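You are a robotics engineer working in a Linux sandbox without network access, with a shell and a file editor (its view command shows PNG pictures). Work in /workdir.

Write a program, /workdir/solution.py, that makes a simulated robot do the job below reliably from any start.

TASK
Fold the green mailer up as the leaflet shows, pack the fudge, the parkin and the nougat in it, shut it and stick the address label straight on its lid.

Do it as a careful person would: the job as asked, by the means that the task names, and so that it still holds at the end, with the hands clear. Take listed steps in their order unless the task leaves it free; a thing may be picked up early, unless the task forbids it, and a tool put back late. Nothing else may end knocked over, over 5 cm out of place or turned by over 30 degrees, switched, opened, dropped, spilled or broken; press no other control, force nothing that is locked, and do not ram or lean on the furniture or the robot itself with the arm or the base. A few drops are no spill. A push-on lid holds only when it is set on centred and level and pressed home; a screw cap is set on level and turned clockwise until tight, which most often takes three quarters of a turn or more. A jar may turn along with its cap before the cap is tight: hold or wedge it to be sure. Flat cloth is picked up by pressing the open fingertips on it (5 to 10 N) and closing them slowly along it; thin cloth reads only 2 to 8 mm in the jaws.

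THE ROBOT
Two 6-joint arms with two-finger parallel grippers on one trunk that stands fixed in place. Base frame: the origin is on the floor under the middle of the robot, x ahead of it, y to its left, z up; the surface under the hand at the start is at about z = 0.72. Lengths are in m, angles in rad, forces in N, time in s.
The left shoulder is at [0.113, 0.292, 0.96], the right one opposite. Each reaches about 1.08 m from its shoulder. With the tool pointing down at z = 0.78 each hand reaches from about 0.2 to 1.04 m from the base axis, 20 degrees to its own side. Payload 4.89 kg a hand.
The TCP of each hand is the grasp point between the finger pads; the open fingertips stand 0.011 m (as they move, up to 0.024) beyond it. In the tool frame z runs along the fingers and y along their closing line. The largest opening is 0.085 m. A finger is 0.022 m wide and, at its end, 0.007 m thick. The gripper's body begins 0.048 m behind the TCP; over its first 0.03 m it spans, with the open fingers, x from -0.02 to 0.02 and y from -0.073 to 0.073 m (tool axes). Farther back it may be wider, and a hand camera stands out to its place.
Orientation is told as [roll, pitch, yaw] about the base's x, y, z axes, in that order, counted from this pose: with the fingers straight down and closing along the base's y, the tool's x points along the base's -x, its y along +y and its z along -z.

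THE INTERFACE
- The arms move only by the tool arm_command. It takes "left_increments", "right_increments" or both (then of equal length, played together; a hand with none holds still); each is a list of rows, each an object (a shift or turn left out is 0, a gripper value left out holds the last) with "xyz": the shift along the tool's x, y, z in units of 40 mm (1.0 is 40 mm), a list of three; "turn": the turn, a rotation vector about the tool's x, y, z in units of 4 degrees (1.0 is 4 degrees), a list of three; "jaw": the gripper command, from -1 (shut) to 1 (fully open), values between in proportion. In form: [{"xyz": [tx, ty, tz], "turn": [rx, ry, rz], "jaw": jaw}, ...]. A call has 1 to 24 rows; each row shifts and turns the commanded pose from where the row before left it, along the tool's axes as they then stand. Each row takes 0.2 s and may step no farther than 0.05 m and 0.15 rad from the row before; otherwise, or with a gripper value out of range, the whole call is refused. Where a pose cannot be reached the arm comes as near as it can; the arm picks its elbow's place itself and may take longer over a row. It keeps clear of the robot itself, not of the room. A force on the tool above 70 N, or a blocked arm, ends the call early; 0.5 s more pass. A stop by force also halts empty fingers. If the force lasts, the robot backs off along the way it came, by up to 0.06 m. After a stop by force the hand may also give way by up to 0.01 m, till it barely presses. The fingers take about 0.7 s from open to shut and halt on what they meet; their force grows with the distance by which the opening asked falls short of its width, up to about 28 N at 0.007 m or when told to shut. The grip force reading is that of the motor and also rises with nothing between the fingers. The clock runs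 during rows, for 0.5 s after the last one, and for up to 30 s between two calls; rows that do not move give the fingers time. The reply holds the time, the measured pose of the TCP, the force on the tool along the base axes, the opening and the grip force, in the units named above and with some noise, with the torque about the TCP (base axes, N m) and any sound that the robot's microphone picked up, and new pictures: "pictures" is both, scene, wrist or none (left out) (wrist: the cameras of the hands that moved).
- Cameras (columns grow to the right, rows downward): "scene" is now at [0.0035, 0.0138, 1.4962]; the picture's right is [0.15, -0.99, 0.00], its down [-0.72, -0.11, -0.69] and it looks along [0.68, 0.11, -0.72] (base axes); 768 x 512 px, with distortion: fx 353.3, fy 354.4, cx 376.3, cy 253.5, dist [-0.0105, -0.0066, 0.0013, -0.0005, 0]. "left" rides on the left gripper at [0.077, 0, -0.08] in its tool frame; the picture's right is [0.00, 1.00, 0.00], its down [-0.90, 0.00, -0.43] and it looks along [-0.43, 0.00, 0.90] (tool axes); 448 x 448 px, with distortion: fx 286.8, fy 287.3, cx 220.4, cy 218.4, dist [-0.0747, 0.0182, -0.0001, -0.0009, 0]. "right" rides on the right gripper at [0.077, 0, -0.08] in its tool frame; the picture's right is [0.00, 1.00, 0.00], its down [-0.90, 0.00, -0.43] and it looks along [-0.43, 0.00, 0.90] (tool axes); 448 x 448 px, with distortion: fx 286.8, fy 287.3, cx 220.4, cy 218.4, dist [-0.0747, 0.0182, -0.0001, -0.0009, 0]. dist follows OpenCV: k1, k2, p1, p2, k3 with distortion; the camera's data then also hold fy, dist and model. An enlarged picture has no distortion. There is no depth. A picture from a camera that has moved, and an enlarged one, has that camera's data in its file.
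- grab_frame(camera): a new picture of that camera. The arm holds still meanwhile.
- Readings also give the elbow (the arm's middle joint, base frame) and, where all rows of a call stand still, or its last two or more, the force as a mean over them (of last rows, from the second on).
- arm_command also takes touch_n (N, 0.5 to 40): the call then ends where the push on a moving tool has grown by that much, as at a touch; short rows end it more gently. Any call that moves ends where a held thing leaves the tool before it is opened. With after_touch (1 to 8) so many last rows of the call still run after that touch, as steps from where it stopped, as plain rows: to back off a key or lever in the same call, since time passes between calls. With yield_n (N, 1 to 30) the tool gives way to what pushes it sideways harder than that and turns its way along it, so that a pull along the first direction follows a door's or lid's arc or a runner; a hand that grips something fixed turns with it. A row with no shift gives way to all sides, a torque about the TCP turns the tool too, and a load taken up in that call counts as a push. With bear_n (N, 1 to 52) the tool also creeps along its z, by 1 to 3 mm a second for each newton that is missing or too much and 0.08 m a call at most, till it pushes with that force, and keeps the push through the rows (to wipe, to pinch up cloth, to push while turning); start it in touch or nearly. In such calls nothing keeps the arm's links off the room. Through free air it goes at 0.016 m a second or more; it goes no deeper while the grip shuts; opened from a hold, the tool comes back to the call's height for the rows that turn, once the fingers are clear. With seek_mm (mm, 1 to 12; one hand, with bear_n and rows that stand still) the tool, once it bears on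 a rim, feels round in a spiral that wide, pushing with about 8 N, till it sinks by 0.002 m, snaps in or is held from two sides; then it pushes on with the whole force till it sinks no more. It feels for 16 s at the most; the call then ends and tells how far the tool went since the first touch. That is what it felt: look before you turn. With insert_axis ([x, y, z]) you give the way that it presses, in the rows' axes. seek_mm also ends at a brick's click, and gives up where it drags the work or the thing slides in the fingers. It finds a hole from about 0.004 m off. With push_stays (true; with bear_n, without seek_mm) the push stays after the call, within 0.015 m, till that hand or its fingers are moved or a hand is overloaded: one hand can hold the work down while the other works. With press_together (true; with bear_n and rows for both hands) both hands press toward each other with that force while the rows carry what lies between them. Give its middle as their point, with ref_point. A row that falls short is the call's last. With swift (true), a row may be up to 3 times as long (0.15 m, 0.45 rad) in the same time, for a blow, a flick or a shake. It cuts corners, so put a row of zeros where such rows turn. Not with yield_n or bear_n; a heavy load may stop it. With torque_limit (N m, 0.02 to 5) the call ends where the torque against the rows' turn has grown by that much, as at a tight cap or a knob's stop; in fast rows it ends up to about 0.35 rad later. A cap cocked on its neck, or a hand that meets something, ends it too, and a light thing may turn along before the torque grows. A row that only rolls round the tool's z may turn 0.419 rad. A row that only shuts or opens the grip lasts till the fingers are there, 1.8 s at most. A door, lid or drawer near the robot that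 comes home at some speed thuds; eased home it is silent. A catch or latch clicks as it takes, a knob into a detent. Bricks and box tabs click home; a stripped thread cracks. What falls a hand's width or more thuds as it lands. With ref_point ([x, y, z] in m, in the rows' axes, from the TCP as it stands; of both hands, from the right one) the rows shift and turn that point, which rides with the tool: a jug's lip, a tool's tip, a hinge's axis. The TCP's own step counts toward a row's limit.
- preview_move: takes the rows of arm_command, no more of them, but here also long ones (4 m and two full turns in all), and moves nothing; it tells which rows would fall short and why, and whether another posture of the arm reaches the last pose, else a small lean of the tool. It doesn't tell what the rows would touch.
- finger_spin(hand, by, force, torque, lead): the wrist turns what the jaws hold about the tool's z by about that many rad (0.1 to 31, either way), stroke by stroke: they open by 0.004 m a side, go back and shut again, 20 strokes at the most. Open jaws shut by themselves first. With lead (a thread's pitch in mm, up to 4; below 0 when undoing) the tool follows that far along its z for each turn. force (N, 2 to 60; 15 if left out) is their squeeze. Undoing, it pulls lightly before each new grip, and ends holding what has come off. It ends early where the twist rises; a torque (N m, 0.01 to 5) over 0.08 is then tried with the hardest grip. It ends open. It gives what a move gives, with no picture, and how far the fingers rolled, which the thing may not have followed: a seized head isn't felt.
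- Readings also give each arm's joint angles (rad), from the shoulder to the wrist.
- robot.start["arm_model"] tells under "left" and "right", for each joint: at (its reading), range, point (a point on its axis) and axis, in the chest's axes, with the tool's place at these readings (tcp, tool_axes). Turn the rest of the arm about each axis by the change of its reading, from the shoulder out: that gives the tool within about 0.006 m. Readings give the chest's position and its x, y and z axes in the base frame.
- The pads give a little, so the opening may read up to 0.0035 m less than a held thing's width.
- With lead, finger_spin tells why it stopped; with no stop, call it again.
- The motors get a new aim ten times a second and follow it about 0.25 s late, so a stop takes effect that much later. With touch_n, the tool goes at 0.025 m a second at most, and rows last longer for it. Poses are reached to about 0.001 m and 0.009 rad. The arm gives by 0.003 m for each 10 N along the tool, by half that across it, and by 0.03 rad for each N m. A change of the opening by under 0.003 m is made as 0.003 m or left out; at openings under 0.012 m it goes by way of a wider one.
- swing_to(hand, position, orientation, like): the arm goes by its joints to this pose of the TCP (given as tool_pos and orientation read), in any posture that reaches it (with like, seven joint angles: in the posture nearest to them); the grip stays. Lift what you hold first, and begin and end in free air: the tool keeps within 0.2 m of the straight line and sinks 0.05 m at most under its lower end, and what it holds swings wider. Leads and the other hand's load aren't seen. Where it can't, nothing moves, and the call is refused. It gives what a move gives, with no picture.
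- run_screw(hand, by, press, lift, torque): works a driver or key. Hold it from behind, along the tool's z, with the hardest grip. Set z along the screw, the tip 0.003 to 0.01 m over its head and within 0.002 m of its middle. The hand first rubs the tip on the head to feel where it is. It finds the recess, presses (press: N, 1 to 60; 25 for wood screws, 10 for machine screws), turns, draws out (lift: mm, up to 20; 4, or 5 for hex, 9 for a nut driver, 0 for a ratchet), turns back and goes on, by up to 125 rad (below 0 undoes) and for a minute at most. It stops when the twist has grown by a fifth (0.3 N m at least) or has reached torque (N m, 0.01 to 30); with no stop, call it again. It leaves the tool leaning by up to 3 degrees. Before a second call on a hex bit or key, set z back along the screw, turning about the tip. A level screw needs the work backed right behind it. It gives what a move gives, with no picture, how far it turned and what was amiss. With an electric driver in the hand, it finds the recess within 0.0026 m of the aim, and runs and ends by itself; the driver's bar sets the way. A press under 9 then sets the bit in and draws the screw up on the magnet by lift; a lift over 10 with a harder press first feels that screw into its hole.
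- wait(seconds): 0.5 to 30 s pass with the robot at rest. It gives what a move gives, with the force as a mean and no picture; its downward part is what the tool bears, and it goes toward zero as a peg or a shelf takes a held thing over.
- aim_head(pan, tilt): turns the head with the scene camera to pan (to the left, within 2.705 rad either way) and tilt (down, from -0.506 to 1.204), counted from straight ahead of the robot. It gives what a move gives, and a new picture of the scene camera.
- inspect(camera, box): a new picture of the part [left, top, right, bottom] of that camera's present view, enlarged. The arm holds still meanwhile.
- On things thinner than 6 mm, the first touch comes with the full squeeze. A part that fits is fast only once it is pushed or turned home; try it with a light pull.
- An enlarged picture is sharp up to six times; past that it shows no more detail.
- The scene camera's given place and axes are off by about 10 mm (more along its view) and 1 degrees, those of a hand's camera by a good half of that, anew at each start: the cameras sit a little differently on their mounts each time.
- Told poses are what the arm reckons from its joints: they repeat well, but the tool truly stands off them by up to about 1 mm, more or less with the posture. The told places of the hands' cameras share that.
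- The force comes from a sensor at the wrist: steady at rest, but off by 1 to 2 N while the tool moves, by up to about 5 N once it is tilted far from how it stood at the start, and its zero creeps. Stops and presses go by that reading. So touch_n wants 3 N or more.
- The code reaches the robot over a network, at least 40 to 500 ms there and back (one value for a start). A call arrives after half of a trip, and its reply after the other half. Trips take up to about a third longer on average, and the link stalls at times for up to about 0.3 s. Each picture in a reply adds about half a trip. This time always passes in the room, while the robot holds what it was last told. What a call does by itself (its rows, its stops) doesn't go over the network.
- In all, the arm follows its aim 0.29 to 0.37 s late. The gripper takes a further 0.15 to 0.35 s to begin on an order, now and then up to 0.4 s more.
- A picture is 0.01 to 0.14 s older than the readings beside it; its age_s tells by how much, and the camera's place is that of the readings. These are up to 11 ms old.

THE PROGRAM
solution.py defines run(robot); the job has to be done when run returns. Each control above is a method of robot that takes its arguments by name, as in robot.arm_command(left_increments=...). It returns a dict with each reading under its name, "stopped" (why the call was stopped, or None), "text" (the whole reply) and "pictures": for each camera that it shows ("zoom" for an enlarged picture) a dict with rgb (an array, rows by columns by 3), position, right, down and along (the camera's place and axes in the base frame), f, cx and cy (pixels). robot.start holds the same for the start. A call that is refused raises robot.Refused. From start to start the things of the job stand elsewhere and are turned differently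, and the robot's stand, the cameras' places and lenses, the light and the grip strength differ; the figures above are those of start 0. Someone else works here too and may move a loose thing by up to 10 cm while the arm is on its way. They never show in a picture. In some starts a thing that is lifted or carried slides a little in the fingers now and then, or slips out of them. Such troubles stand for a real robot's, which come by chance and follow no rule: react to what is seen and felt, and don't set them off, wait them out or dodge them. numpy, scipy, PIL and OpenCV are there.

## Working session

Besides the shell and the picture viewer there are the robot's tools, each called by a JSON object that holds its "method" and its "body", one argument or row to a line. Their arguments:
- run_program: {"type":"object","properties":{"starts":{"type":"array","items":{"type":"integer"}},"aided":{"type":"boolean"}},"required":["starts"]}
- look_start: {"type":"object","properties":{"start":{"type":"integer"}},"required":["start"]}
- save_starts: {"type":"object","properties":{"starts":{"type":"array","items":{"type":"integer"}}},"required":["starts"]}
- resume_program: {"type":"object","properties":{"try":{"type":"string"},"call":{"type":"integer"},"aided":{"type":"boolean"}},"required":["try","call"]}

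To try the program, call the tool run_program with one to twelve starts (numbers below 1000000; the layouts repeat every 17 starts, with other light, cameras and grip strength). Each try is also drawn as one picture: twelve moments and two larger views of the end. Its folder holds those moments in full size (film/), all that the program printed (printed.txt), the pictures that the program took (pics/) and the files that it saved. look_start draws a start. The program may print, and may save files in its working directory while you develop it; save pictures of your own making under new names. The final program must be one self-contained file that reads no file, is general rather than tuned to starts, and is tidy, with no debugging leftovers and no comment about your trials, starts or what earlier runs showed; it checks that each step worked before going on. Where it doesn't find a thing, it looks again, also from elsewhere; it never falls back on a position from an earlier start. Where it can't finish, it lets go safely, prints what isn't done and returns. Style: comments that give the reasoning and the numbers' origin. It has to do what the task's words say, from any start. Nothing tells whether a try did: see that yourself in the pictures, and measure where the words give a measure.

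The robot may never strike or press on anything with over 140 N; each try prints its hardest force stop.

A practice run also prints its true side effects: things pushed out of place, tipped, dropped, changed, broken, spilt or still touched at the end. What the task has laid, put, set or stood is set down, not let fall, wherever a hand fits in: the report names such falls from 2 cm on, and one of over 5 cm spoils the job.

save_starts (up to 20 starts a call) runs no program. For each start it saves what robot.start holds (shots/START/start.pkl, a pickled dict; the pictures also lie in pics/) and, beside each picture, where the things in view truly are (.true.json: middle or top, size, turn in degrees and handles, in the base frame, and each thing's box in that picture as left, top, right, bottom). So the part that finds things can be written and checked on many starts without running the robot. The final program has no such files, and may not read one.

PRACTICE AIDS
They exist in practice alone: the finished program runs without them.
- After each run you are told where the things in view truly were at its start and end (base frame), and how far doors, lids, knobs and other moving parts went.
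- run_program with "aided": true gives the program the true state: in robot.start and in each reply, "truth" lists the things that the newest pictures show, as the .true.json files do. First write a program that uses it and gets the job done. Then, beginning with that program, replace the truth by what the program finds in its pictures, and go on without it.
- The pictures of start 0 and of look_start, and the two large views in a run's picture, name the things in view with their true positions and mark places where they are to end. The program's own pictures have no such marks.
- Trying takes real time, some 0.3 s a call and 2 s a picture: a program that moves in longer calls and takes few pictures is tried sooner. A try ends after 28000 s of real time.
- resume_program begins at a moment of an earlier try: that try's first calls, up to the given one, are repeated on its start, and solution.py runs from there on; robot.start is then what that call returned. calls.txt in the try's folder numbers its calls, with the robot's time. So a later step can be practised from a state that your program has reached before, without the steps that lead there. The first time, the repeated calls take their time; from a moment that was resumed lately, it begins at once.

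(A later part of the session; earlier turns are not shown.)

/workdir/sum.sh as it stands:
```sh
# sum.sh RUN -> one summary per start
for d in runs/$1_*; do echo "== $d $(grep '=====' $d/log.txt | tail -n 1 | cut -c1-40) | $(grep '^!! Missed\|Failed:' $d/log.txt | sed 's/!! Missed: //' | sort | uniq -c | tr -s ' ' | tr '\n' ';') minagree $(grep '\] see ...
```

{"method": "run_program", "body": {
  "starts": [18,24,25,26,32,28,31,27,29,19,21,22],
  "aided": true
}}

```text
start 18: the program ran to its end; ended at 927 s after 454 calls; force stops 0; side effects: none; picture: runs/055_start18/film.png
truly, at the start (base frame, m): green mailer middle [0.591, 0.23, 0.721], turned 142.0 degrees; fudge middle [0.977, 0.325, 0.728], turned -167.0 degrees; green mailer inside top [0.588, 0.226, 0.723], turned 142.0 degrees; parkin middle [0.944, 0.507, 0.728], turned 41.0 degrees; nougat middle [0.79, 0.374, 0.728], turned -149.0 degrees; address label middle [0.805, -0.281, 0.795], turned -122.0 degrees; green mailer left lid wing middle [0.562, -0.002, 0.721], turned to 0.0 degrees (shut 90.0, open 0.0); green mailer right front ear middle [0.55, 0.387, 0.721], turned to -0.0 degrees (shut 90.0, open 0.0); green mailer right inner wall middle [0.418, 0.364, 0.721], turned to 0.0 degrees (shut 90.0, open 0.0); green mailer right wall top middle [0.449, 0.34, 0.721], turned to 0.0 degrees (shut 90.0, open 0.0); green mailer right outer wall middle [0.48, 0.316, 0.721], turned to 0.0 degrees (shut 90.0, open 0.0); green mailer tuck flap middle [0.41, -0.003, 0.721], turned to -0.0 degrees (shut 90.0, open 0.0); green mailer lid middle [0.468, 0.072, 0.721], turned to 0.0 degrees (shut 90.0, open 0.0); green mailer left back ear middle [0.631, 0.072, 0.721], turned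 to 0.0 degrees (shut 90.0, open 0.0); green mailer front wall middle [0.652, 0.309, 0.721], turned to 0.0 degrees (shut 90.0, open 0.0); green mailer right back ear middle [0.428, 0.23, 0.721], turned to 0.0 degrees (shut 90.0, open 0.0)
truly, at the end (base frame, m): green mailer middle [0.487, 0.003, 0.721], turned -90.0 degrees; address label middle [0.488, -0.015, 0.794], turned -90.0 degrees
truly, parts that move: green mailer left lid wing turns from 90 (shut) to 0 (open) degrees: 0 at the start, 0 to 162.8 on the way, 96.8 at the end; green mailer right front ear turns from 90 (shut) to 0 (open) degrees: -0 at the start, -13.1 to 144.2 on the way, 89.6 at the end; green mailer right inner wall turns from 90 (shut) to 0 (open) degrees: 0 at the start, 0 to 111 on the way, 99.5 at the end; green mailer right wall top turns from 90 (shut) to 0 (open) degrees: 0 at the start, 0 to 80 on the way, 79.9 at the end; green mailer right outer wall turns from 90 (shut) to 0 (open) degrees: 0 at the start, 0 to 90.3 on the way, 89.7 at the end; green mailer tuck flap turns from 90 (shut) to 0 (open) degrees: -0 at the start, -0 to 114.4 on the way, 88.1 at the end; green mailer lid turns from 90 (shut) to 0 (open) degrees: 0 at the start, -2.4 to 91.5 on the way, 91.5 at the end; green mailer left back ear turns from 90 (shut) to 0 (open) degrees: 0 at the start, -8.7 to 144.6 on the way, 89.6 at the end

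start 24: the program ran to its end; ended at 989 s after 463 calls; force stops 0; side effects: none; picture: runs/055_start24/film.png
truly, at the start (base frame, m): green mailer middle [0.679, -0.105, 0.721], turned 64.0 degrees; fudge middle [0.812, 0.266, 0.728], turned 82.0 degrees; green mailer inside top [0.675, -0.103, 0.723], turned 64.0 degrees; parkin middle [0.91, 0.312, 0.728], turned -86.0 degrees; nougat middle [0.912, 0.149, 0.728], turned -83.0 degrees; address label middle [0.849, -0.454, 0.795], turned -97.0 degrees; green mailer left inner wall middle [0.582, -0.301, 0.721], turned to 0.0 degrees (shut 90.0, open 0.0); green mailer left wall top middle [0.599, -0.266, 0.721], turned to 0.0 degrees (shut 90.0, open 0.0); green mailer left outer wall middle [0.617, -0.23, 0.721], turned to 0.0 degrees (shut 90.0, open 0.0); green mailer right lid wing middle [0.553, 0.091, 0.721], turned to 0.0 degrees (shut 90.0, open 0.0); green mailer left front ear middle [0.711, -0.264, 0.721], turned to -0.0 degrees (shut 90.0, open 0.0); green mailer left back ear middle [0.533, -0.176, 0.721], turned to 0.0 degrees (shut 90.0, open 0.0); green mailer right back ear middle [0.647, 0.055, 0.721], turned to 0.0 degrees (shut 90.0, open 0.0); green mailer right inner wall middle [0.776, 0.092, 0.721], turned to 0.0 degrees (shut 90.0, open 0.0); green mailer left lid wing middle [0.447, -0.123, 0.721], turned to 0.0 degrees (shut 90.0, open 0.0); green mailer right wall top middle [0.759, 0.057, 0.721], turned to 0.0 degrees (shut 90.0, open 0.0)
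truly, at the end (base frame, m): green mailer middle [0.483, 0.005, 0.721], turned -92.0 degrees; address label middle [0.485, -0.012, 0.794], turned -92.0 degrees
truly, parts that move: green mailer left inner wall turns from 90 (shut) to 0 (open) degrees: 0 at the start, 0 to 109.3 on the way, 95 at the end; green mailer left wall top turns from 90 (shut) to 0 (open) degrees: 0 at the start, 0 to 99.8 on the way, 84.4 at the end; green mailer left outer wall turns from 90 (shut) to 0 (open) degrees: 0 at the start, -0.1 to 90.3 on the way, 89.7 at the end; green mailer right lid wing turns from 90 (shut) to 0 (open) degrees: 0 at the start, 0 to 163 on the way, 97 at the end; green mailer left front ear turns from 90 (shut) to 0 (open) degrees: -0 at the start, -11.7 to 141.3 on the way, 89.6 at the end; green mailer left back ear turns from 90 (shut) to 0 (open) degrees: 0 at the start, -9.8 to 145.8 on the way, 89.6 at the end; green mailer right back ear turns from 90 (shut) to 0 (open) degrees: 0 at the start, -0.7 to 147.8 on the way, 89.6 at the end; green mailer right inner wall turns from 90 (shut) to 0 (open) degrees: 0 at the start, 0 to 109.3 on the way, 94.5 at the end

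start 25: the program ran to its end; ended at 892 s after 460 calls; force stops 0; side effects: none; picture: runs/055_start25/film.png
truly, at the start (base frame, m): green mailer middle [0.67, -0.096, 0.721], turned 131.0 degrees; fudge middle [0.534, 0.347, 0.728], turned 170.0 degrees; green mailer inside top [0.667, -0.099, 0.723], turned 131.0 degrees; parkin middle [0.776, 0.218, 0.728], turned 2.0 degrees; nougat middle [0.712, 0.418, 0.728], turned 78.0 degrees; address label middle [0.717, -0.42, 0.795], turned -96.0 degrees; green mailer left back ear middle [0.681, -0.258, 0.721], turned to 0.0 degrees (shut 90.0, open 0.0); green mailer back wall middle [0.594, -0.163, 0.721], turned to -0.0 degrees (shut 90.0, open 0.0); green mailer left outer wall middle [0.763, -0.201, 0.721], turned to 0.0 degrees (shut 90.0, open 0.0); green mailer left lid wing middle [0.599, -0.318, 0.721], turned to 0.0 degrees (shut 90.0, open 0.0); green mailer left wall top middle [0.789, -0.231, 0.721], turned to 0.0 degrees (shut 90.0, open 0.0); green mailer lid middle [0.52, -0.228, 0.721], turned to -0.0 degrees (shut 90.0, open 0.0); green mailer left inner wall middle [0.815, -0.261, 0.721], turned to 0.0 degrees (shut 90.0, open 0.0); green mailer left front ear middle [0.83, -0.128, 0.721], turned to -0.0 degrees (shut 90.0, open 0.0); green mailer front wall middle [0.746, -0.03, 0.721], turned to 0.0 degrees (shut 90.0, open 0.0); label feeder middle [0.753, -0.424, 0.757], turned -96.0 degrees
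truly, at the end (base frame, m): green mailer middle [0.485, 0.005, 0.721], turned -91.0 degrees; address label middle [0.487, -0.011, 0.794], turned -91.0 degrees
truly, parts that move: green mailer left back ear turns from 90 (shut) to 0 (open) degrees: 0 at the start, -10 to 145.7 on the way, 89.6 at the end; green mailer back wall turns from 90 (shut) to 0 (open) degrees: -0 at the start, -0 to 140.8 on the way, 90.6 at the end; green mailer left outer wall turns from 90 (shut) to 0 (open) degrees: 0 at the start, -0.1 to 90.3 on the way, 89.7 at the end; green mailer left lid wing turns from 90 (shut) to 0 (open) degrees: 0 at the start, 0 to 161.8 on the way, 96.1 at the end; green mailer left wall top turns from 90 (shut) to 0 (open) degrees: 0 at the start, 0 to 99.8 on the way, 82.4 at the end; green mailer lid turns from 90 (shut) to 0 (open) degrees: -0 at the start, -2.4 to 91.5 on the way, 91.5 at the end; green mailer left inner wall turns from 90 (shut) to 0 (open) degrees: 0 at the start, 0 to 108.4 on the way, 97 at the end; green mailer left front ear turns from 90 (shut) to 0 (open) degrees: -0 at the start, -11.5 to 142.5 on the way, 89.6 at the end

start 26: the program ran to its end; ended at 871 s after 437 calls; force stops 0; side effects: none; picture: runs/055_start26/film.png
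truly, at the start (base frame, m): green mailer middle [0.701, 0.139, 0.721], turned 161.0 degrees; fudge middle [0.681, 0.388, 0.728], turned 142.0 degrees; green mailer inside top [0.699, 0.135, 0.723], turned 161.0 degrees; parkin middle [0.721, 0.535, 0.728], turned 2.0 degrees; nougat middle [0.832, 0.443, 0.728], turned -60.0 degrees; address label middle [0.855, -0.322, 0.795], turned -119.0 degrees; green mailer right lid wing middle [0.522, -0.011, 0.721], turned to 0.0 degrees (shut 90.0, open 0.0); green mailer lid middle [0.635, -0.049, 0.721], turned to -0.0 degrees (shut 90.0, open 0.0); green mailer right back ear middle [0.546, 0.087, 0.721], turned to 0.0 degrees (shut 90.0, open 0.0); green mailer back wall middle [0.668, 0.044, 0.721], turned to -0.0 degrees (shut 90.0, open 0.0); green mailer tuck flap middle [0.604, -0.139, 0.721], turned to -0.0 degrees (shut 90.0, open 0.0); green mailer right front ear middle [0.611, 0.275, 0.721], turned to -0.0 degrees (shut 90.0, open 0.0); green mailer left lid wing middle [0.748, -0.089, 0.721], turned to 0.0 degrees (shut 90.0, open 0.0); green mailer right outer wall middle [0.568, 0.185, 0.721], turned to 0.0 degrees (shut 90.0, open 0.0); green mailer right wall top middle [0.531, 0.198, 0.721], turned to 0.0 degrees (shut 90.0, open 0.0); green mailer left back ear middle [0.79, 0.003, 0.721], turned to 0.0 degrees (shut 90.0, open 0.0)
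truly, at the end (base frame, m): green mailer middle [0.482, 0.004, 0.721], turned -90.0 degrees; address label middle [0.483, -0.014, 0.794], turned -90.0 degrees
truly, parts that move: green mailer right lid wing turns from 90 (shut) to 0 (open) degrees: 0 at the start, 0 to 162.2 on the way, 96.1 at the end; green mailer lid turns from 90 (shut) to 0 (open) degrees: -0 at the start, -2.6 to 91.5 on the way, 91.5 at the end; green mailer right back ear turns from 90 (shut) to 0 (open) degrees: 0 at the start, -0.7 to 147.3 on the way, 89.6 at the end; green mailer back wall turns from 90 (shut) to 0 (open) degrees: -0 at the start, -0 to 140.5 on the way, 90.6 at the end; green mailer tuck flap turns from 90 (shut) to 0 (open) degrees: -0 at the start, -0 to 113.4 on the way, 88.1 at the end; green mailer right front ear turns from 90 (shut) to 0 (open) degrees: -0 at the start, -13.3 to 145.2 on the way, 89.6 at the end; green mailer left lid wing turns from 90 (shut) to 0 (open) degrees: 0 at the start, 0 to 161.5 on the way, 95.1 at the end; green mailer right outer wall turns from 90 (shut) to 0 (open) degrees: 0 at the start, 0 to 90.3 on the way, 89.7 at the end

start 32: the program ran to its end; ended at 946 s after 447 calls; force stops 0; side effects: none; picture: runs/055_start32/film.png
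truly, at the start (base frame, m): green mailer middle [0.652, -0.033, 0.721], turned -13.0 degrees; fudge middle [0.522, 0.362, 0.728], turned -112.0 degrees; green mailer inside top [0.653, -0.029, 0.723], turned -13.0 degrees; parkin middle [0.638, 0.496, 0.728], turned -125.0 degrees; nougat middle [0.715, 0.37, 0.728], turned 125.0 degrees; address label middle [0.645, -0.332, 0.795], turned -70.0 degrees; green mailer front wall middle [0.629, -0.131, 0.721], turned to 0.0 degrees (shut 90.0, open 0.0); green mailer left lid wing middle [0.582, 0.189, 0.721], turned to 0.0 degrees (shut 90.0, open 0.0); green mailer left front ear middle [0.504, -0.1, 0.721], turned to -0.0 degrees (shut 90.0, open 0.0); green mailer right front ear middle [0.755, -0.159, 0.721], turned to -0.0 degrees (shut 90.0, open 0.0); label feeder middle [0.68, -0.32, 0.757], turned -70.0 degrees; green mailer left outer wall middle [0.516, -0.001, 0.721], turned to 0.0 degrees (shut 90.0, open 0.0); green mailer right outer wall middle [0.788, -0.065, 0.721], turned to 0.0 degrees (shut 90.0, open 0.0); green mailer tuck flap middle [0.72, 0.254, 0.721], turned to -0.0 degrees (shut 90.0, open 0.0); green mailer back wall middle [0.675, 0.065, 0.721], turned to -0.0 degrees (shut 90.0, open 0.0); green mailer left wall top middle [0.477, 0.008, 0.721], turned to 0.0 degrees (shut 90.0, open 0.0)
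truly, at the end (base frame, m): green mailer middle [0.484, 0.076, 0.721], turned -102.0 degrees; address label middle [0.481, 0.06, 0.794], turned -102.0 degrees; green mailer left wall top middle [0.505, 0.174, 0.795], turned to 82.9 degrees (shut 90.0, open 0.0); label feeder middle [0.68, -0.32, 0.757], turned -70.0 degrees; green mailer left front ear middle [0.47, 0.181, 0.757], turned to 89.6 degrees (shut 90.0, open 0.0)
truly, parts that move: green mailer front wall turns from 90 (shut) to 0 (open) degrees: 0 at the start, 0 to 140.8 on the way, 89.4 at the end; green mailer left lid wing turns from 90 (shut) to 0 (open) degrees: 0 at the start, 0 to 164 on the way, 97.6 at the end; green mailer left front ear turns from 90 (shut) to 0 (open) degrees: -0 at the start, -11.9 to 143.8 on the way, 89.6 at the end; green mailer right front ear turns from 90 (shut) to 0 (open) degrees: -0 at the start, -11.9 to 148.4 on the way, 89.6 at the end; green mailer left outer wall turns from 90 (shut) to 0 (open) degrees: 0 at the start, -0.1 to 90.3 on the way, 89.7 at the end; green mailer right outer wall turns from 90 (shut) to 0 (open) degrees: 0 at the start, 0 to 90.3 on the way, 89.7 at the end; green mailer tuck flap turns from 90 (shut) to 0 (open) degrees: -0 at the start, -0.2 to 109.7 on the way, 88.1 at the end; green mailer back wall turns from 90 (shut) to 0 (open) degrees: -0 at the start, -0 to 140.2 on the way, 90.6 at the end

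start 28: the program ran to its end; ended at 973 s after 457 calls; force stops 1, the hardest at 70 N; side effects: none; picture: runs/055_start28/film.png
truly, at the start (base frame, m): green mailer middle [0.473, 0.053, 0.721], turned -151.0 degrees; fudge middle [0.538, 0.366, 0.728], turned 111.0 degrees; green mailer inside top [0.475, 0.049, 0.723], turned -151.0 degrees; parkin middle [0.814, 0.197, 0.728], turned 99.0 degrees; nougat middle [0.702, 0.399, 0.728], turned 104.0 degrees; address label middle [0.745, -0.392, 0.795], turned -62.0 degrees; green mailer lid middle [0.57, -0.121, 0.721], turned to -0.0 degrees (shut 90.0, open 0.0); green mailer tuck flap middle [0.617, -0.204, 0.721], turned to -0.0 degrees (shut 90.0, open 0.0); green mailer left lid wing middle [0.674, -0.063, 0.721], turned to 0.0 degrees (shut 90.0, open 0.0); green mailer back wall middle [0.522, -0.035, 0.721], turned to -0.0 degrees (shut 90.0, open 0.0); green mailer right lid wing middle [0.466, -0.18, 0.721], turned to 0.0 degrees (shut 90.0, open 0.0); green mailer left back ear middle [0.633, 0.029, 0.721], turned to 0.0 degrees (shut 90.0, open 0.0); green mailer right back ear middle [0.409, -0.097, 0.721], turned to 0.0 degrees (shut 90.0, open 0.0); green mailer left outer wall middle [0.595, 0.121, 0.721], turned to 0.0 degrees (shut 90.0, open 0.0); green mailer right outer wall middle [0.35, -0.016, 0.721], turned to 0.0 degrees (shut 90.0, open 0.0); green mailer left wall top middle [0.63, 0.141, 0.721], turned to 0.0 degrees (shut 90.0, open 0.0)
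truly, at the end (base frame, m): green mailer middle [0.493, -0.021, 0.721], turned -92.0 degrees; address label middle [0.494, -0.041, 0.794], turned -92.0 degrees
truly, parts that move: green mailer lid turns from 90 (shut) to 0 (open) degrees: -0 at the start, -2.6 to 91.5 on the way, 91.5 at the end; green mailer tuck flap turns from 90 (shut) to 0 (open) degrees: -0 at the start, -0 to 110.3 on the way, 88.1 at the end; green mailer left lid wing turns from 90 (shut) to 0 (open) degrees: 0 at the start, 0 to 160.5 on the way, 95 at the end; green mailer back wall turns from 90 (shut) to 0 (open) degrees: -0 at the start, -0 to 140.5 on the way, 90.6 at the end; green mailer right lid wing turns from 90 (shut) to 0 (open) degrees: 0 at the start, 0 to 160 on the way, 94.9 at the end; green mailer left back ear turns from 90 (shut) to 0 (open) degrees: 0 at the start, -9.3 to 144.9 on the way, 89.6 at the end; green mailer right back ear turns from 90 (shut) to 0 (open) degrees: 0 at the start, -0.7 to 149 on the way, 89.6 at the end; green mailer left outer wall turns from 90 (shut) to 0 (open) degrees: 0 at the start, -0.1 to 90.3 on the way, 89.7 at the end

start 31: the program ran to its end; ended at 950 s after 451 calls; force stops 0; side effects: none; picture: runs/055_start31/film.png
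truly, at the start (base frame, m): green mailer middle [0.601, 0.122, 0.721], turned -104.0 degrees; fudge middle [0.533, 0.346, 0.728], turned 25.0 degrees; green mailer inside top [0.605, 0.121, 0.723], turned -104.0 degrees; parkin middle [0.83, 0.3, 0.728], turned -42.0 degrees; nougat middle [0.698, 0.517, 0.728], turned -170.0 degrees; address label middle [0.639, -0.348, 0.795], turned -90.0 degrees; green mailer right wall top middle [0.559, -0.053, 0.721], turned to 0.0 degrees (shut 90.0, open 0.0); green mailer right outer wall middle [0.568, -0.015, 0.721], turned to 0.0 degrees (shut 90.0, open 0.0); green mailer right inner wall middle [0.55, -0.091, 0.721], turned to 0.0 degrees (shut 90.0, open 0.0); green mailer right front ear middle [0.475, 0.02, 0.721], turned to -0.0 degrees (shut 90.0, open 0.0); green mailer right back ear middle [0.667, -0.027, 0.721], turned to 0.0 degrees (shut 90.0, open 0.0); green mailer front wall middle [0.504, 0.145, 0.721], turned to 0.0 degrees (shut 90.0, open 0.0); green mailer back wall middle [0.699, 0.098, 0.721], turned to -0.0 degrees (shut 90.0, open 0.0); green mailer right lid wing middle [0.768, -0.041, 0.721], turned to 0.0 degrees (shut 90.0, open 0.0); green mailer left inner wall middle [0.653, 0.335, 0.721], turned to 0.0 degrees (shut 90.0, open 0.0); green mailer left front ear middle [0.535, 0.27, 0.721], turned to -0.0 degrees (shut 90.0, open 0.0)
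truly, at the end (base frame, m): green mailer middle [0.485, 0.065, 0.721], turned -100.0 degrees; address label middle [0.485, 0.047, 0.794], turned -101.0 degrees; label feeder middle [0.676, -0.348, 0.757], turned -90.0 degrees; green mailer left wall top middle [0.503, 0.164, 0.795], turned to 82.3 degrees (shut 90.0, open 0.0)
truly, parts that move: green mailer right wall top turns from 90 (shut) to 0 (open) degrees: 0 at the start, 0 to 87.4 on the way, 79.9 at the end; green mailer right outer wall turns from 90 (shut) to 0 (open) degrees: 0 at the start, 0 to 90.3 on the way, 89.7 at the end; green mailer right inner wall turns from 90 (shut) to 0 (open) degrees: 0 at the start, 0 to 109.5 on the way, 99.5 at the end; green mailer right front ear turns from 90 (shut) to 0 (open) degrees: -0 at the start, -12.3 to 145.8 on the way, 89.6 at the end; green mailer right back ear turns from 90 (shut) to 0 (open) degrees: 0 at the start, -0.7 to 148.6 on the way, 89.6 at the end; green mailer front wall turns from 90 (shut) to 0 (open) degrees: 0 at the start, 0 to 141 on the way, 89.4 at the end; green mailer back wall turns from 90 (shut) to 0 (open) degrees: -0 at the start, -0 to 140.1 on the way, 90.6 at the end; green mailer right lid wing turns from 90 (shut) to 0 (open) degrees: 0 at the start, 0 to 163.2 on the way, 97 at the end

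start 27: the program ran to its end; ended at 1071 s after 500 calls; force stops 0; side effects: none; picture: runs/055_start27/film.png
truly, at the start (base frame, m): green mailer middle [0.725, -0.116, 0.721], turned -1.0 degrees; fudge middle [0.934, 0.023, 0.728], turned 6.0 degrees; green mailer inside top [0.725, -0.112, 0.723], turned -1.0 degrees; parkin middle [0.958, 0.163, 0.728], turned -121.0 degrees; nougat middle [0.903, 0.399, 0.728], turned -135.0 degrees; address label middle [0.729, -0.435, 0.795], turned -129.0 degrees; green mailer left lid wing middle [0.61, 0.087, 0.721], turned to 0.0 degrees (shut 90.0, open 0.0); label feeder middle [0.758, -0.458, 0.757], turned -129.0 degrees; green mailer left back ear middle [0.599, -0.014, 0.721], turned to 0.0 degrees (shut 90.0, open 0.0); green mailer front wall middle [0.722, -0.216, 0.721], turned to 0.0 degrees (shut 90.0, open 0.0); green mailer tuck flap middle [0.732, 0.179, 0.721], turned to -0.0 degrees (shut 90.0, open 0.0); green mailer lid middle [0.73, 0.084, 0.721], turned to -0.0 degrees (shut 90.0, open 0.0); green mailer left front ear middle [0.594, -0.212, 0.721], turned to -0.0 degrees (shut 90.0, open 0.0); green mailer right front ear middle [0.851, -0.218, 0.721], turned to -0.0 degrees (shut 90.0, open 0.0); green mailer back wall middle [0.727, -0.015, 0.721], turned to -0.0 degrees (shut 90.0, open 0.0); green mailer left wall top middle [0.545, -0.111, 0.721], turned to 0.0 degrees (shut 90.0, open 0.0)
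truly, at the end (base frame, m): green mailer middle [0.479, 0.003, 0.721], turned -91.0 degrees; address label middle [0.479, -0.015, 0.794], turned -91.0 degrees
truly, parts that move: green mailer left lid wing turns from 90 (shut) to 0 (open) degrees: 0 at the start, 0 to 160.3 on the way, 95 at the end; green mailer left back ear turns from 90 (shut) to 0 (open) degrees: 0 at the start, -8.5 to 143.6 on the way, 89.6 at the end; green mailer front wall turns from 90 (shut) to 0 (open) degrees: 0 at the start, 0 to 140.2 on the way, 89.4 at the end; green mailer tuck flap turns from 90 (shut) to 0 (open) degrees: -0 at the start, -0 to 111.8 on the way, 88.1 at the end; green mailer lid turns from 90 (shut) to 0 (open) degrees: -0 at the start, -2.3 to 91.5 on the way, 91.5 at the end; green mailer left front ear turns from 90 (shut) to 0 (open) degrees: -0 at the start, -10.6 to 145.3 on the way, 89.6 at the end; green mailer right front ear turns from 90 (shut) to 0 (open) degrees: -0 at the start, -10.6 to 148.6 on the way, 89.6 at the end; green mailer back wall turns from 90 (shut) to 0 (open) degrees: -0 at the start, -0 to 140.1 on the way, 90.6 at the end

start 29: the program ran to its end; ended at 893 s after 445 calls; force stops 0; side effects: none; picture: runs/055_start29/film.png
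truly, at the start (base frame, m): green mailer middle [0.62, -0.034, 0.721], turned 139.0 degrees; fudge middle [0.616, 0.228, 0.728], turned 98.0 degrees; green mailer inside top [0.618, -0.037, 0.723], turned 139.0 degrees; parkin middle [0.744, 0.27, 0.728], turned -150.0 degrees; nougat middle [0.824, 0.43, 0.728], turned 26.0 degrees; address label middle [0.697, -0.416, 0.795], turned -61.0 degrees; green mailer left lid wing middle [0.581, -0.264, 0.721], turned to 0.0 degrees (shut 90.0, open 0.0); green mailer left back ear middle [0.653, -0.194, 0.721], turned to 0.0 degrees (shut 90.0, open 0.0); green mailer lid middle [0.49, -0.186, 0.721], turned to -0.0 degrees (shut 90.0, open 0.0); green mailer back wall middle [0.555, -0.111, 0.721], turned to -0.0 degrees (shut 90.0, open 0.0); green mailer tuck flap middle [0.428, -0.258, 0.721], turned to -0.0 degrees (shut 90.0, open 0.0); label feeder middle [0.729, -0.398, 0.757], turned -61.0 degrees; green mailer left outer wall middle [0.726, -0.126, 0.721], turned to 0.0 degrees (shut 90.0, open 0.0); green mailer left wall top middle [0.757, -0.152, 0.721], turned to 0.0 degrees (shut 90.0, open 0.0); green mailer right front ear middle [0.587, 0.125, 0.721], turned to -0.0 degrees (shut 90.0, open 0.0); green mailer left inner wall middle [0.786, -0.177, 0.721], turned to 0.0 degrees (shut 90.0, open 0.0)
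truly, at the end (base frame, m): green mailer middle [0.48, 0.007, 0.721], turned -91.0 degrees; address label middle [0.482, -0.009, 0.794], turned -91.0 degrees
truly, parts that move: green mailer left lid wing turns from 90 (shut) to 0 (open) degrees: 0 at the start, 0 to 158.6 on the way, 94.2 at the end; green mailer left back ear turns from 90 (shut) to 0 (open) degrees: 0 at the start, -9.7 to 140.9 on the way, 89.6 at the end; green mailer lid turns from 90 (shut) to 0 (open) degrees: -0 at the start, -2.3 to 91.5 on the way, 91.5 at the end; green mailer back wall turns from 90 (shut) to 0 (open) degrees: -0 at the start, -0 to 140.7 on the way, 90.6 at the end; green mailer tuck flap turns from 90 (shut) to 0 (open) degrees: -0 at the start, -0 to 113.1 on the way, 88.1 at the end; green mailer left outer wall turns from 90 (shut) to 0 (open) degrees: 0 at the start, -0.1 to 90.3 on the way, 89.7 at the end; green mailer left wall top turns from 90 (shut) to 0 (open) degrees: 0 at the start, 0 to 99.8 on the way, 83.2 at the end; green mailer right front ear turns from 90 (shut) to 0 (open) degrees: -0 at the start, -11.8 to 147.4 on the way, 89.6 at the end

start 19: the program ran to its end; ended at 994 s after 449 calls; force stops 0; side effects: none; picture: runs/055_start19/film.png
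truly, at the start (base frame, m): green mailer middle [0.684, 0.034, 0.721], turned 61.0 degrees; fudge middle [0.587, 0.421, 0.728], turned -67.0 degrees; green mailer inside top [0.68, 0.036, 0.723], turned 61.0 degrees; parkin middle [0.748, 0.395, 0.728], turned 92.0 degrees; nougat middle [0.901, 0.27, 0.728], turned 143.0 degrees; address label middle [0.837, -0.301, 0.795], turned -115.0 degrees; green mailer left wall top middle [0.598, -0.124, 0.721], turned to 0.0 degrees (shut 90.0, open 0.0); green mailer left inner wall middle [0.579, -0.159, 0.721], turned to 0.0 degrees (shut 90.0, open 0.0); green mailer left outer wall middle [0.617, -0.089, 0.721], turned to 0.0 degrees (shut 90.0, open 0.0); green mailer left back ear middle [0.535, -0.032, 0.721], turned to 0.0 degrees (shut 90.0, open 0.0); green mailer left front ear middle [0.709, -0.127, 0.721], turned to -0.0 degrees (shut 90.0, open 0.0); green mailer left lid wing middle [0.451, 0.025, 0.721], turned to 0.0 degrees (shut 90.0, open 0.0); green mailer back wall middle [0.596, 0.082, 0.721], turned to -0.0 degrees (shut 90.0, open 0.0); green mailer right lid wing middle [0.566, 0.234, 0.721], turned to 0.0 degrees (shut 90.0, open 0.0); green mailer front wall middle [0.772, -0.014, 0.721], turned to 0.0 degrees (shut 90.0, open 0.0); green mailer lid middle [0.509, 0.129, 0.721], turned to -0.0 degrees (shut 90.0, open 0.0)
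truly, at the end (base frame, m): green mailer middle [0.482, 0.009, 0.721], turned -90.0 degrees; address label middle [0.486, -0.011, 0.794], turned -90.0 degrees
truly, parts that move: green mailer left wall top turns from 90 (shut) to 0 (open) degrees: 0 at the start, 0 to 99.9 on the way, 82.7 at the end; green mailer left inner wall turns from 90 (shut) to 0 (open) degrees: 0 at the start, 0 to 108.7 on the way, 96.6 at the end; green mailer left outer wall turns from 90 (shut) to 0 (open) degrees: 0 at the start, -0.1 to 90.3 on the way, 89.7 at the end; green mailer left back ear turns from 90 (shut) to 0 (open) degrees: 0 at the start, -8.6 to 144.4 on the way, 89.6 at the end; green mailer left front ear turns from 90 (shut) to 0 (open) degrees: -0 at the start, -12.2 to 144.3 on the way, 89.6 at the end; green mailer left lid wing turns from 90 (shut) to 0 (open) degrees: 0 at the start, 0 to 163 on the way, 96.4 at the end; green mailer back wall turns from 90 (shut) to 0 (open) degrees: -0 at the start, -0 to 140.1 on the way, 90.6 at the end; green mailer right lid wing turns from 90 (shut) to 0 (open) degrees: 0 at the start, 0 to 164.4 on the way, 97.5 at the end

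start 21: the program ran to its end; ended at 969 s after 483 calls; force stops 0; side effects: none; picture: runs/055_start21/film.png
truly, at the start (base frame, m): green mailer middle [0.669, -0.073, 0.721], turned -178.0 degrees; fudge middle [0.725, 0.219, 0.728], turned -57.0 degrees; green mailer inside top [0.67, -0.077, 0.723], turned -178.0 degrees; parkin middle [0.956, 0.102, 0.728], turned 69.0 degrees; nougat middle [0.851, 0.148, 0.728], turned -84.0 degrees; address label middle [0.717, -0.502, 0.795], turned -61.0 degrees; green mailer tuck flap middle [0.68, -0.368, 0.721], turned to -0.0 degrees (shut 90.0, open 0.0); green mailer lid middle [0.677, -0.273, 0.721], turned to -0.0 degrees (shut 90.0, open 0.0); label feeder middle [0.75, -0.484, 0.757], turned -61.0 degrees; green mailer right lid wing middle [0.557, -0.278, 0.721], turned to 0.0 degrees (shut 90.0, open 0.0); green mailer left lid wing middle [0.796, -0.269, 0.721], turned to 0.0 degrees (shut 90.0, open 0.0); green mailer back wall middle [0.673, -0.174, 0.721], turned to -0.0 degrees (shut 90.0, open 0.0); green mailer right back ear middle [0.544, -0.177, 0.721], turned to 0.0 degrees (shut 90.0, open 0.0); green mailer left back ear middle [0.802, -0.168, 0.721], turned to 0.0 degrees (shut 90.0, open 0.0); green mailer front wall middle [0.666, 0.027, 0.721], turned to 0.0 degrees (shut 90.0, open 0.0); green mailer right front ear middle [0.537, 0.021, 0.721], turned to -0.0 degrees (shut 90.0, open 0.0)
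truly, at the end (base frame, m): green mailer middle [0.482, 0.003, 0.721], turned -92.0 degrees; address label middle [0.483, -0.016, 0.794], turned -92.0 degrees
truly, parts that move: green mailer tuck flap turns from 90 (shut) to 0 (open) degrees: -0 at the start, -0 to 111.6 on the way, 88.1 at the end; green mailer lid turns from 90 (shut) to 0 (open) degrees: -0 at the start, -2.6 to 91.5 on the way, 91.5 at the end; green mailer right lid wing turns from 90 (shut) to 0 (open) degrees: 0 at the start, 0 to 160.6 on the way, 95.4 at the end; green mailer left lid wing turns from 90 (shut) to 0 (open) degrees: 0 at the start, 0 to 161.6 on the way, 96.3 at the end; green mailer back wall turns from 90 (shut) to 0 (open) degrees: -0 at the start, -0 to 140.6 on the way, 90.6 at the end; green mailer right back ear turns from 90 (shut) to 0 (open) degrees: 0 at the start, -0.8 to 147.8 on the way, 89.6 at the end; green mailer left back ear turns from 90 (shut) to 0 (open) degrees: 0 at the start, -9.5 to 143.9 on the way, 89.6 at the end; green mailer front wall turns from 90 (shut) to 0 (open) degrees: 0 at the start, 0 to 140.7 on the way, 89.4 at the end

start 22: the program ran to its end; ended at 1017 s after 501 calls; force stops 0; side effects: none; picture: runs/055_start22/film.png
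truly, at the start (base frame, m): green mailer middle [0.822, -0.105, 0.721], turned 100.0 degrees; fudge middle [0.54, 0.13, 0.728], turned 91.0 degrees; green mailer inside top [0.818, -0.106, 0.723], turned 100.0 degrees; parkin middle [0.801, 0.267, 0.728], turned 141.0 degrees; nougat middle [0.652, 0.203, 0.728], turned -138.0 degrees; address label middle [0.763, -0.472, 0.795], turned -52.0 degrees; green mailer left lid wing middle [0.645, -0.256, 0.721], turned to 0.0 degrees (shut 90.0, open 0.0); green mailer right inner wall middle [0.786, 0.111, 0.721], turned to 0.0 degrees (shut 90.0, open 0.0); green mailer left back ear middle [0.746, -0.249, 0.721], turned to 0.0 degrees (shut 90.0, open 0.0); label feeder middle [0.793, -0.45, 0.757], turned -52.0 degrees; green mailer right wall top middle [0.792, 0.072, 0.721], turned to 0.0 degrees (shut 90.0, open 0.0); green mailer lid middle [0.626, -0.138, 0.721], turned to -0.0 degrees (shut 90.0, open 0.0); green mailer right back ear middle [0.703, 0.005, 0.721], turned to 0.0 degrees (shut 90.0, open 0.0); green mailer back wall middle [0.723, -0.122, 0.721], turned to -0.0 degrees (shut 90.0, open 0.0); green mailer right lid wing middle [0.605, -0.021, 0.721], turned to 0.0 degrees (shut 90.0, open 0.0); green mailer tuck flap middle [0.532, -0.154, 0.721], turned to -0.0 degrees (shut 90.0, open 0.0)
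truly, at the end (base frame, m): green mailer middle [0.482, 0.004, 0.721], turned -90.0 degrees; address label middle [0.483, -0.013, 0.794], turned -90.0 degrees
truly, parts that move: green mailer left lid wing turns from 90 (shut) to 0 (open) degrees: 0 at the start, 0 to 163.3 on the way, 97.3 at the end; green mailer right inner wall turns from 90 (shut) to 0 (open) degrees: 0 at the start, 0 to 109.5 on the way, 97.1 at the end; green mailer left back ear turns from 90 (shut) to 0 (open) degrees: 0 at the start, -8.9 to 144.3 on the way, 89.6 at the end; green mailer right wall top turns from 90 (shut) to 0 (open) degrees: 0 at the start, 0 to 96.1 on the way, 82.3 at the end; green mailer lid turns from 90 (shut) to 0 (open) degrees: -0 at the start, -2.7 to 91.5 on the way, 91.5 at the end; green mailer right back ear turns from 90 (shut) to 0 (open) degrees: 0 at the start, -0.8 to 149.3 on the way, 89.6 at the end; green mailer back wall turns from 90 (shut) to 0 (open) degrees: -0 at the start, -0 to 140.3 on the way, 90.6 at the end; green mailer right lid wing turns from 90 (shut) to 0 (open) degrees: 0 at the start, 0 to 164.9 on the way, 97.4 at the end
```

```bash
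cd /workdir; cp -r src old/src_055; sh sum.sh 055; grep -n -B3 -A3 'passed its limit' runs/055_start28/log.txt | cut -c1-210
```

```text
== runs/055_start18 ===== DONE 454 927.4 |  1 it had to be drawn out; minagree 0.75  (([0.4, 2. , 0. ]), (0.4)) 
== runs/055_start19 ===== DONE 449 993.6 |  1 it slipped from the fingers; 1 the grip did not take; minagree 0.76  (([2.7, 2.9, 0. ]), (-0.2)) 
== runs/055_start21 ===== DONE 483 968.6 |  2 it had to be drawn out; minagree 0.73  (([0.9, 0.9, 0. ]), (-0.3)) 
== runs/055_start22 ===== DONE 501 1017.1 |  minagree 0.78  (([-1.4, 1.5, 0. ]), (-0.3)) 
== runs/055_start24 ===== DONE 463 988.9 |  minagree 0.76  (([-1.2, 2.1, 0. ]), (-0.3)) 
== runs/055_start25 ===== DONE 460 892.1 |  1 it slipped from the fingers; minagree 0.77  (([-2.2, 1.1, 0. ]), (0.1)) 
== runs/055_start26 ===== DONE 437 871.2 |  1 the grip did not take; minagree 0.76  (([0.3, 1.6, 0. ]), (-0.4)) 
== runs/055_start27 ===== DONE 500 1070.5 |  2 it had to be drawn out; minagree 0.78  (([-0.8, -0.5, 0. ]), (0.0)) 
== runs/055_start28 ===== DONE 457 973.1 |  1 it slipped from the fingers; minagree 0.75 the hardest at 70 N (([0.8, 1.2, 0. ]), (-0.1)) 
== runs/055_start29 ===== DONE 445 892.6 |  minagree 0.73  (([-0.9, 1. , 0. ]), (0.2)) 
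== runs/055_start31 ===== DONE 451 949.8 |  minagree 0.72  (([0.4, 2.2, 0. ]), (-0.2)) 
== runs/055_start32 ===== DONE 447 946.3 |  minagree 0.71  (([-1.6, -0.2, 0. ]), (-0.2)) 
102-** [113] check: ('[477.9   0.6 720. ] -90.1', 'true-found [1.1 0.4 1. ] 0.1 tilt 0')
103-[114 233s] travel<fold_ears<work |l [-203.9 -84.7 72.1] e=[ 0.2 0. -0.1] F=[-0.3 -0. -0.3] o=0.0 bw=80 fw=83 box=[-0. 1. 1.],0.1,0
104-   [115]> stops so far: 1, the hardest at 70 N
105:   [115]> stopped in row 17 (right hand): the force on the tool passed its limit at 70 N (the readings are from after the stop); the commanded pose is now the measured one
106-[115 237s] fold_ears<work<ears STOP |l [-113.5 -15.9 21.5] e=[0. 0. 0.] F=[-1.5 -1.2 0.1] o=0.0 bw=78 fw=91 lfe=74 box=[10. 11. 1.],-4.9,0
107-   [116]> stops so far: 1, the hardest at 70 N
108-   [117]> stops so far: 1, the hardest at 70 N
```

```bash
cd /workdir; ls; wc src/*.py; cat mk.sh
```

```text
last.sh
lg.sh
mk.sh
mont.py
old
pics
runs
shots
solution.py
src
start0
sum.sh
tmp
    85    353   4799 src/base.py
   159    901   7722 src/bench.py
   103    399   6011 src/dev.py
     1      1      8 src/exp.py
   321   2400  18185 src/fold.py
    89    568   4868 src/lid.py
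    12     34    309 src/main.py
    66    407   3121 src/model.py
   362   1890  14836 src/motion.py
   353   1890  18043 src/pack.py
   188   1324  10499 src/things.py
   289   1814  14616 src/vision.py
  2028  11981 103017 total
cd /workdir; S="src/motion.py src/model.py src/vision.py src/things.py src/bench.py src/fold.py src/lid.py src/pack.py src/main.py"
if [ "$1" = final ]; then cat $S > solution.py; else cat $S src/dev.py src/exp.py > solution.py; fi; python3 -c "import solution"
```

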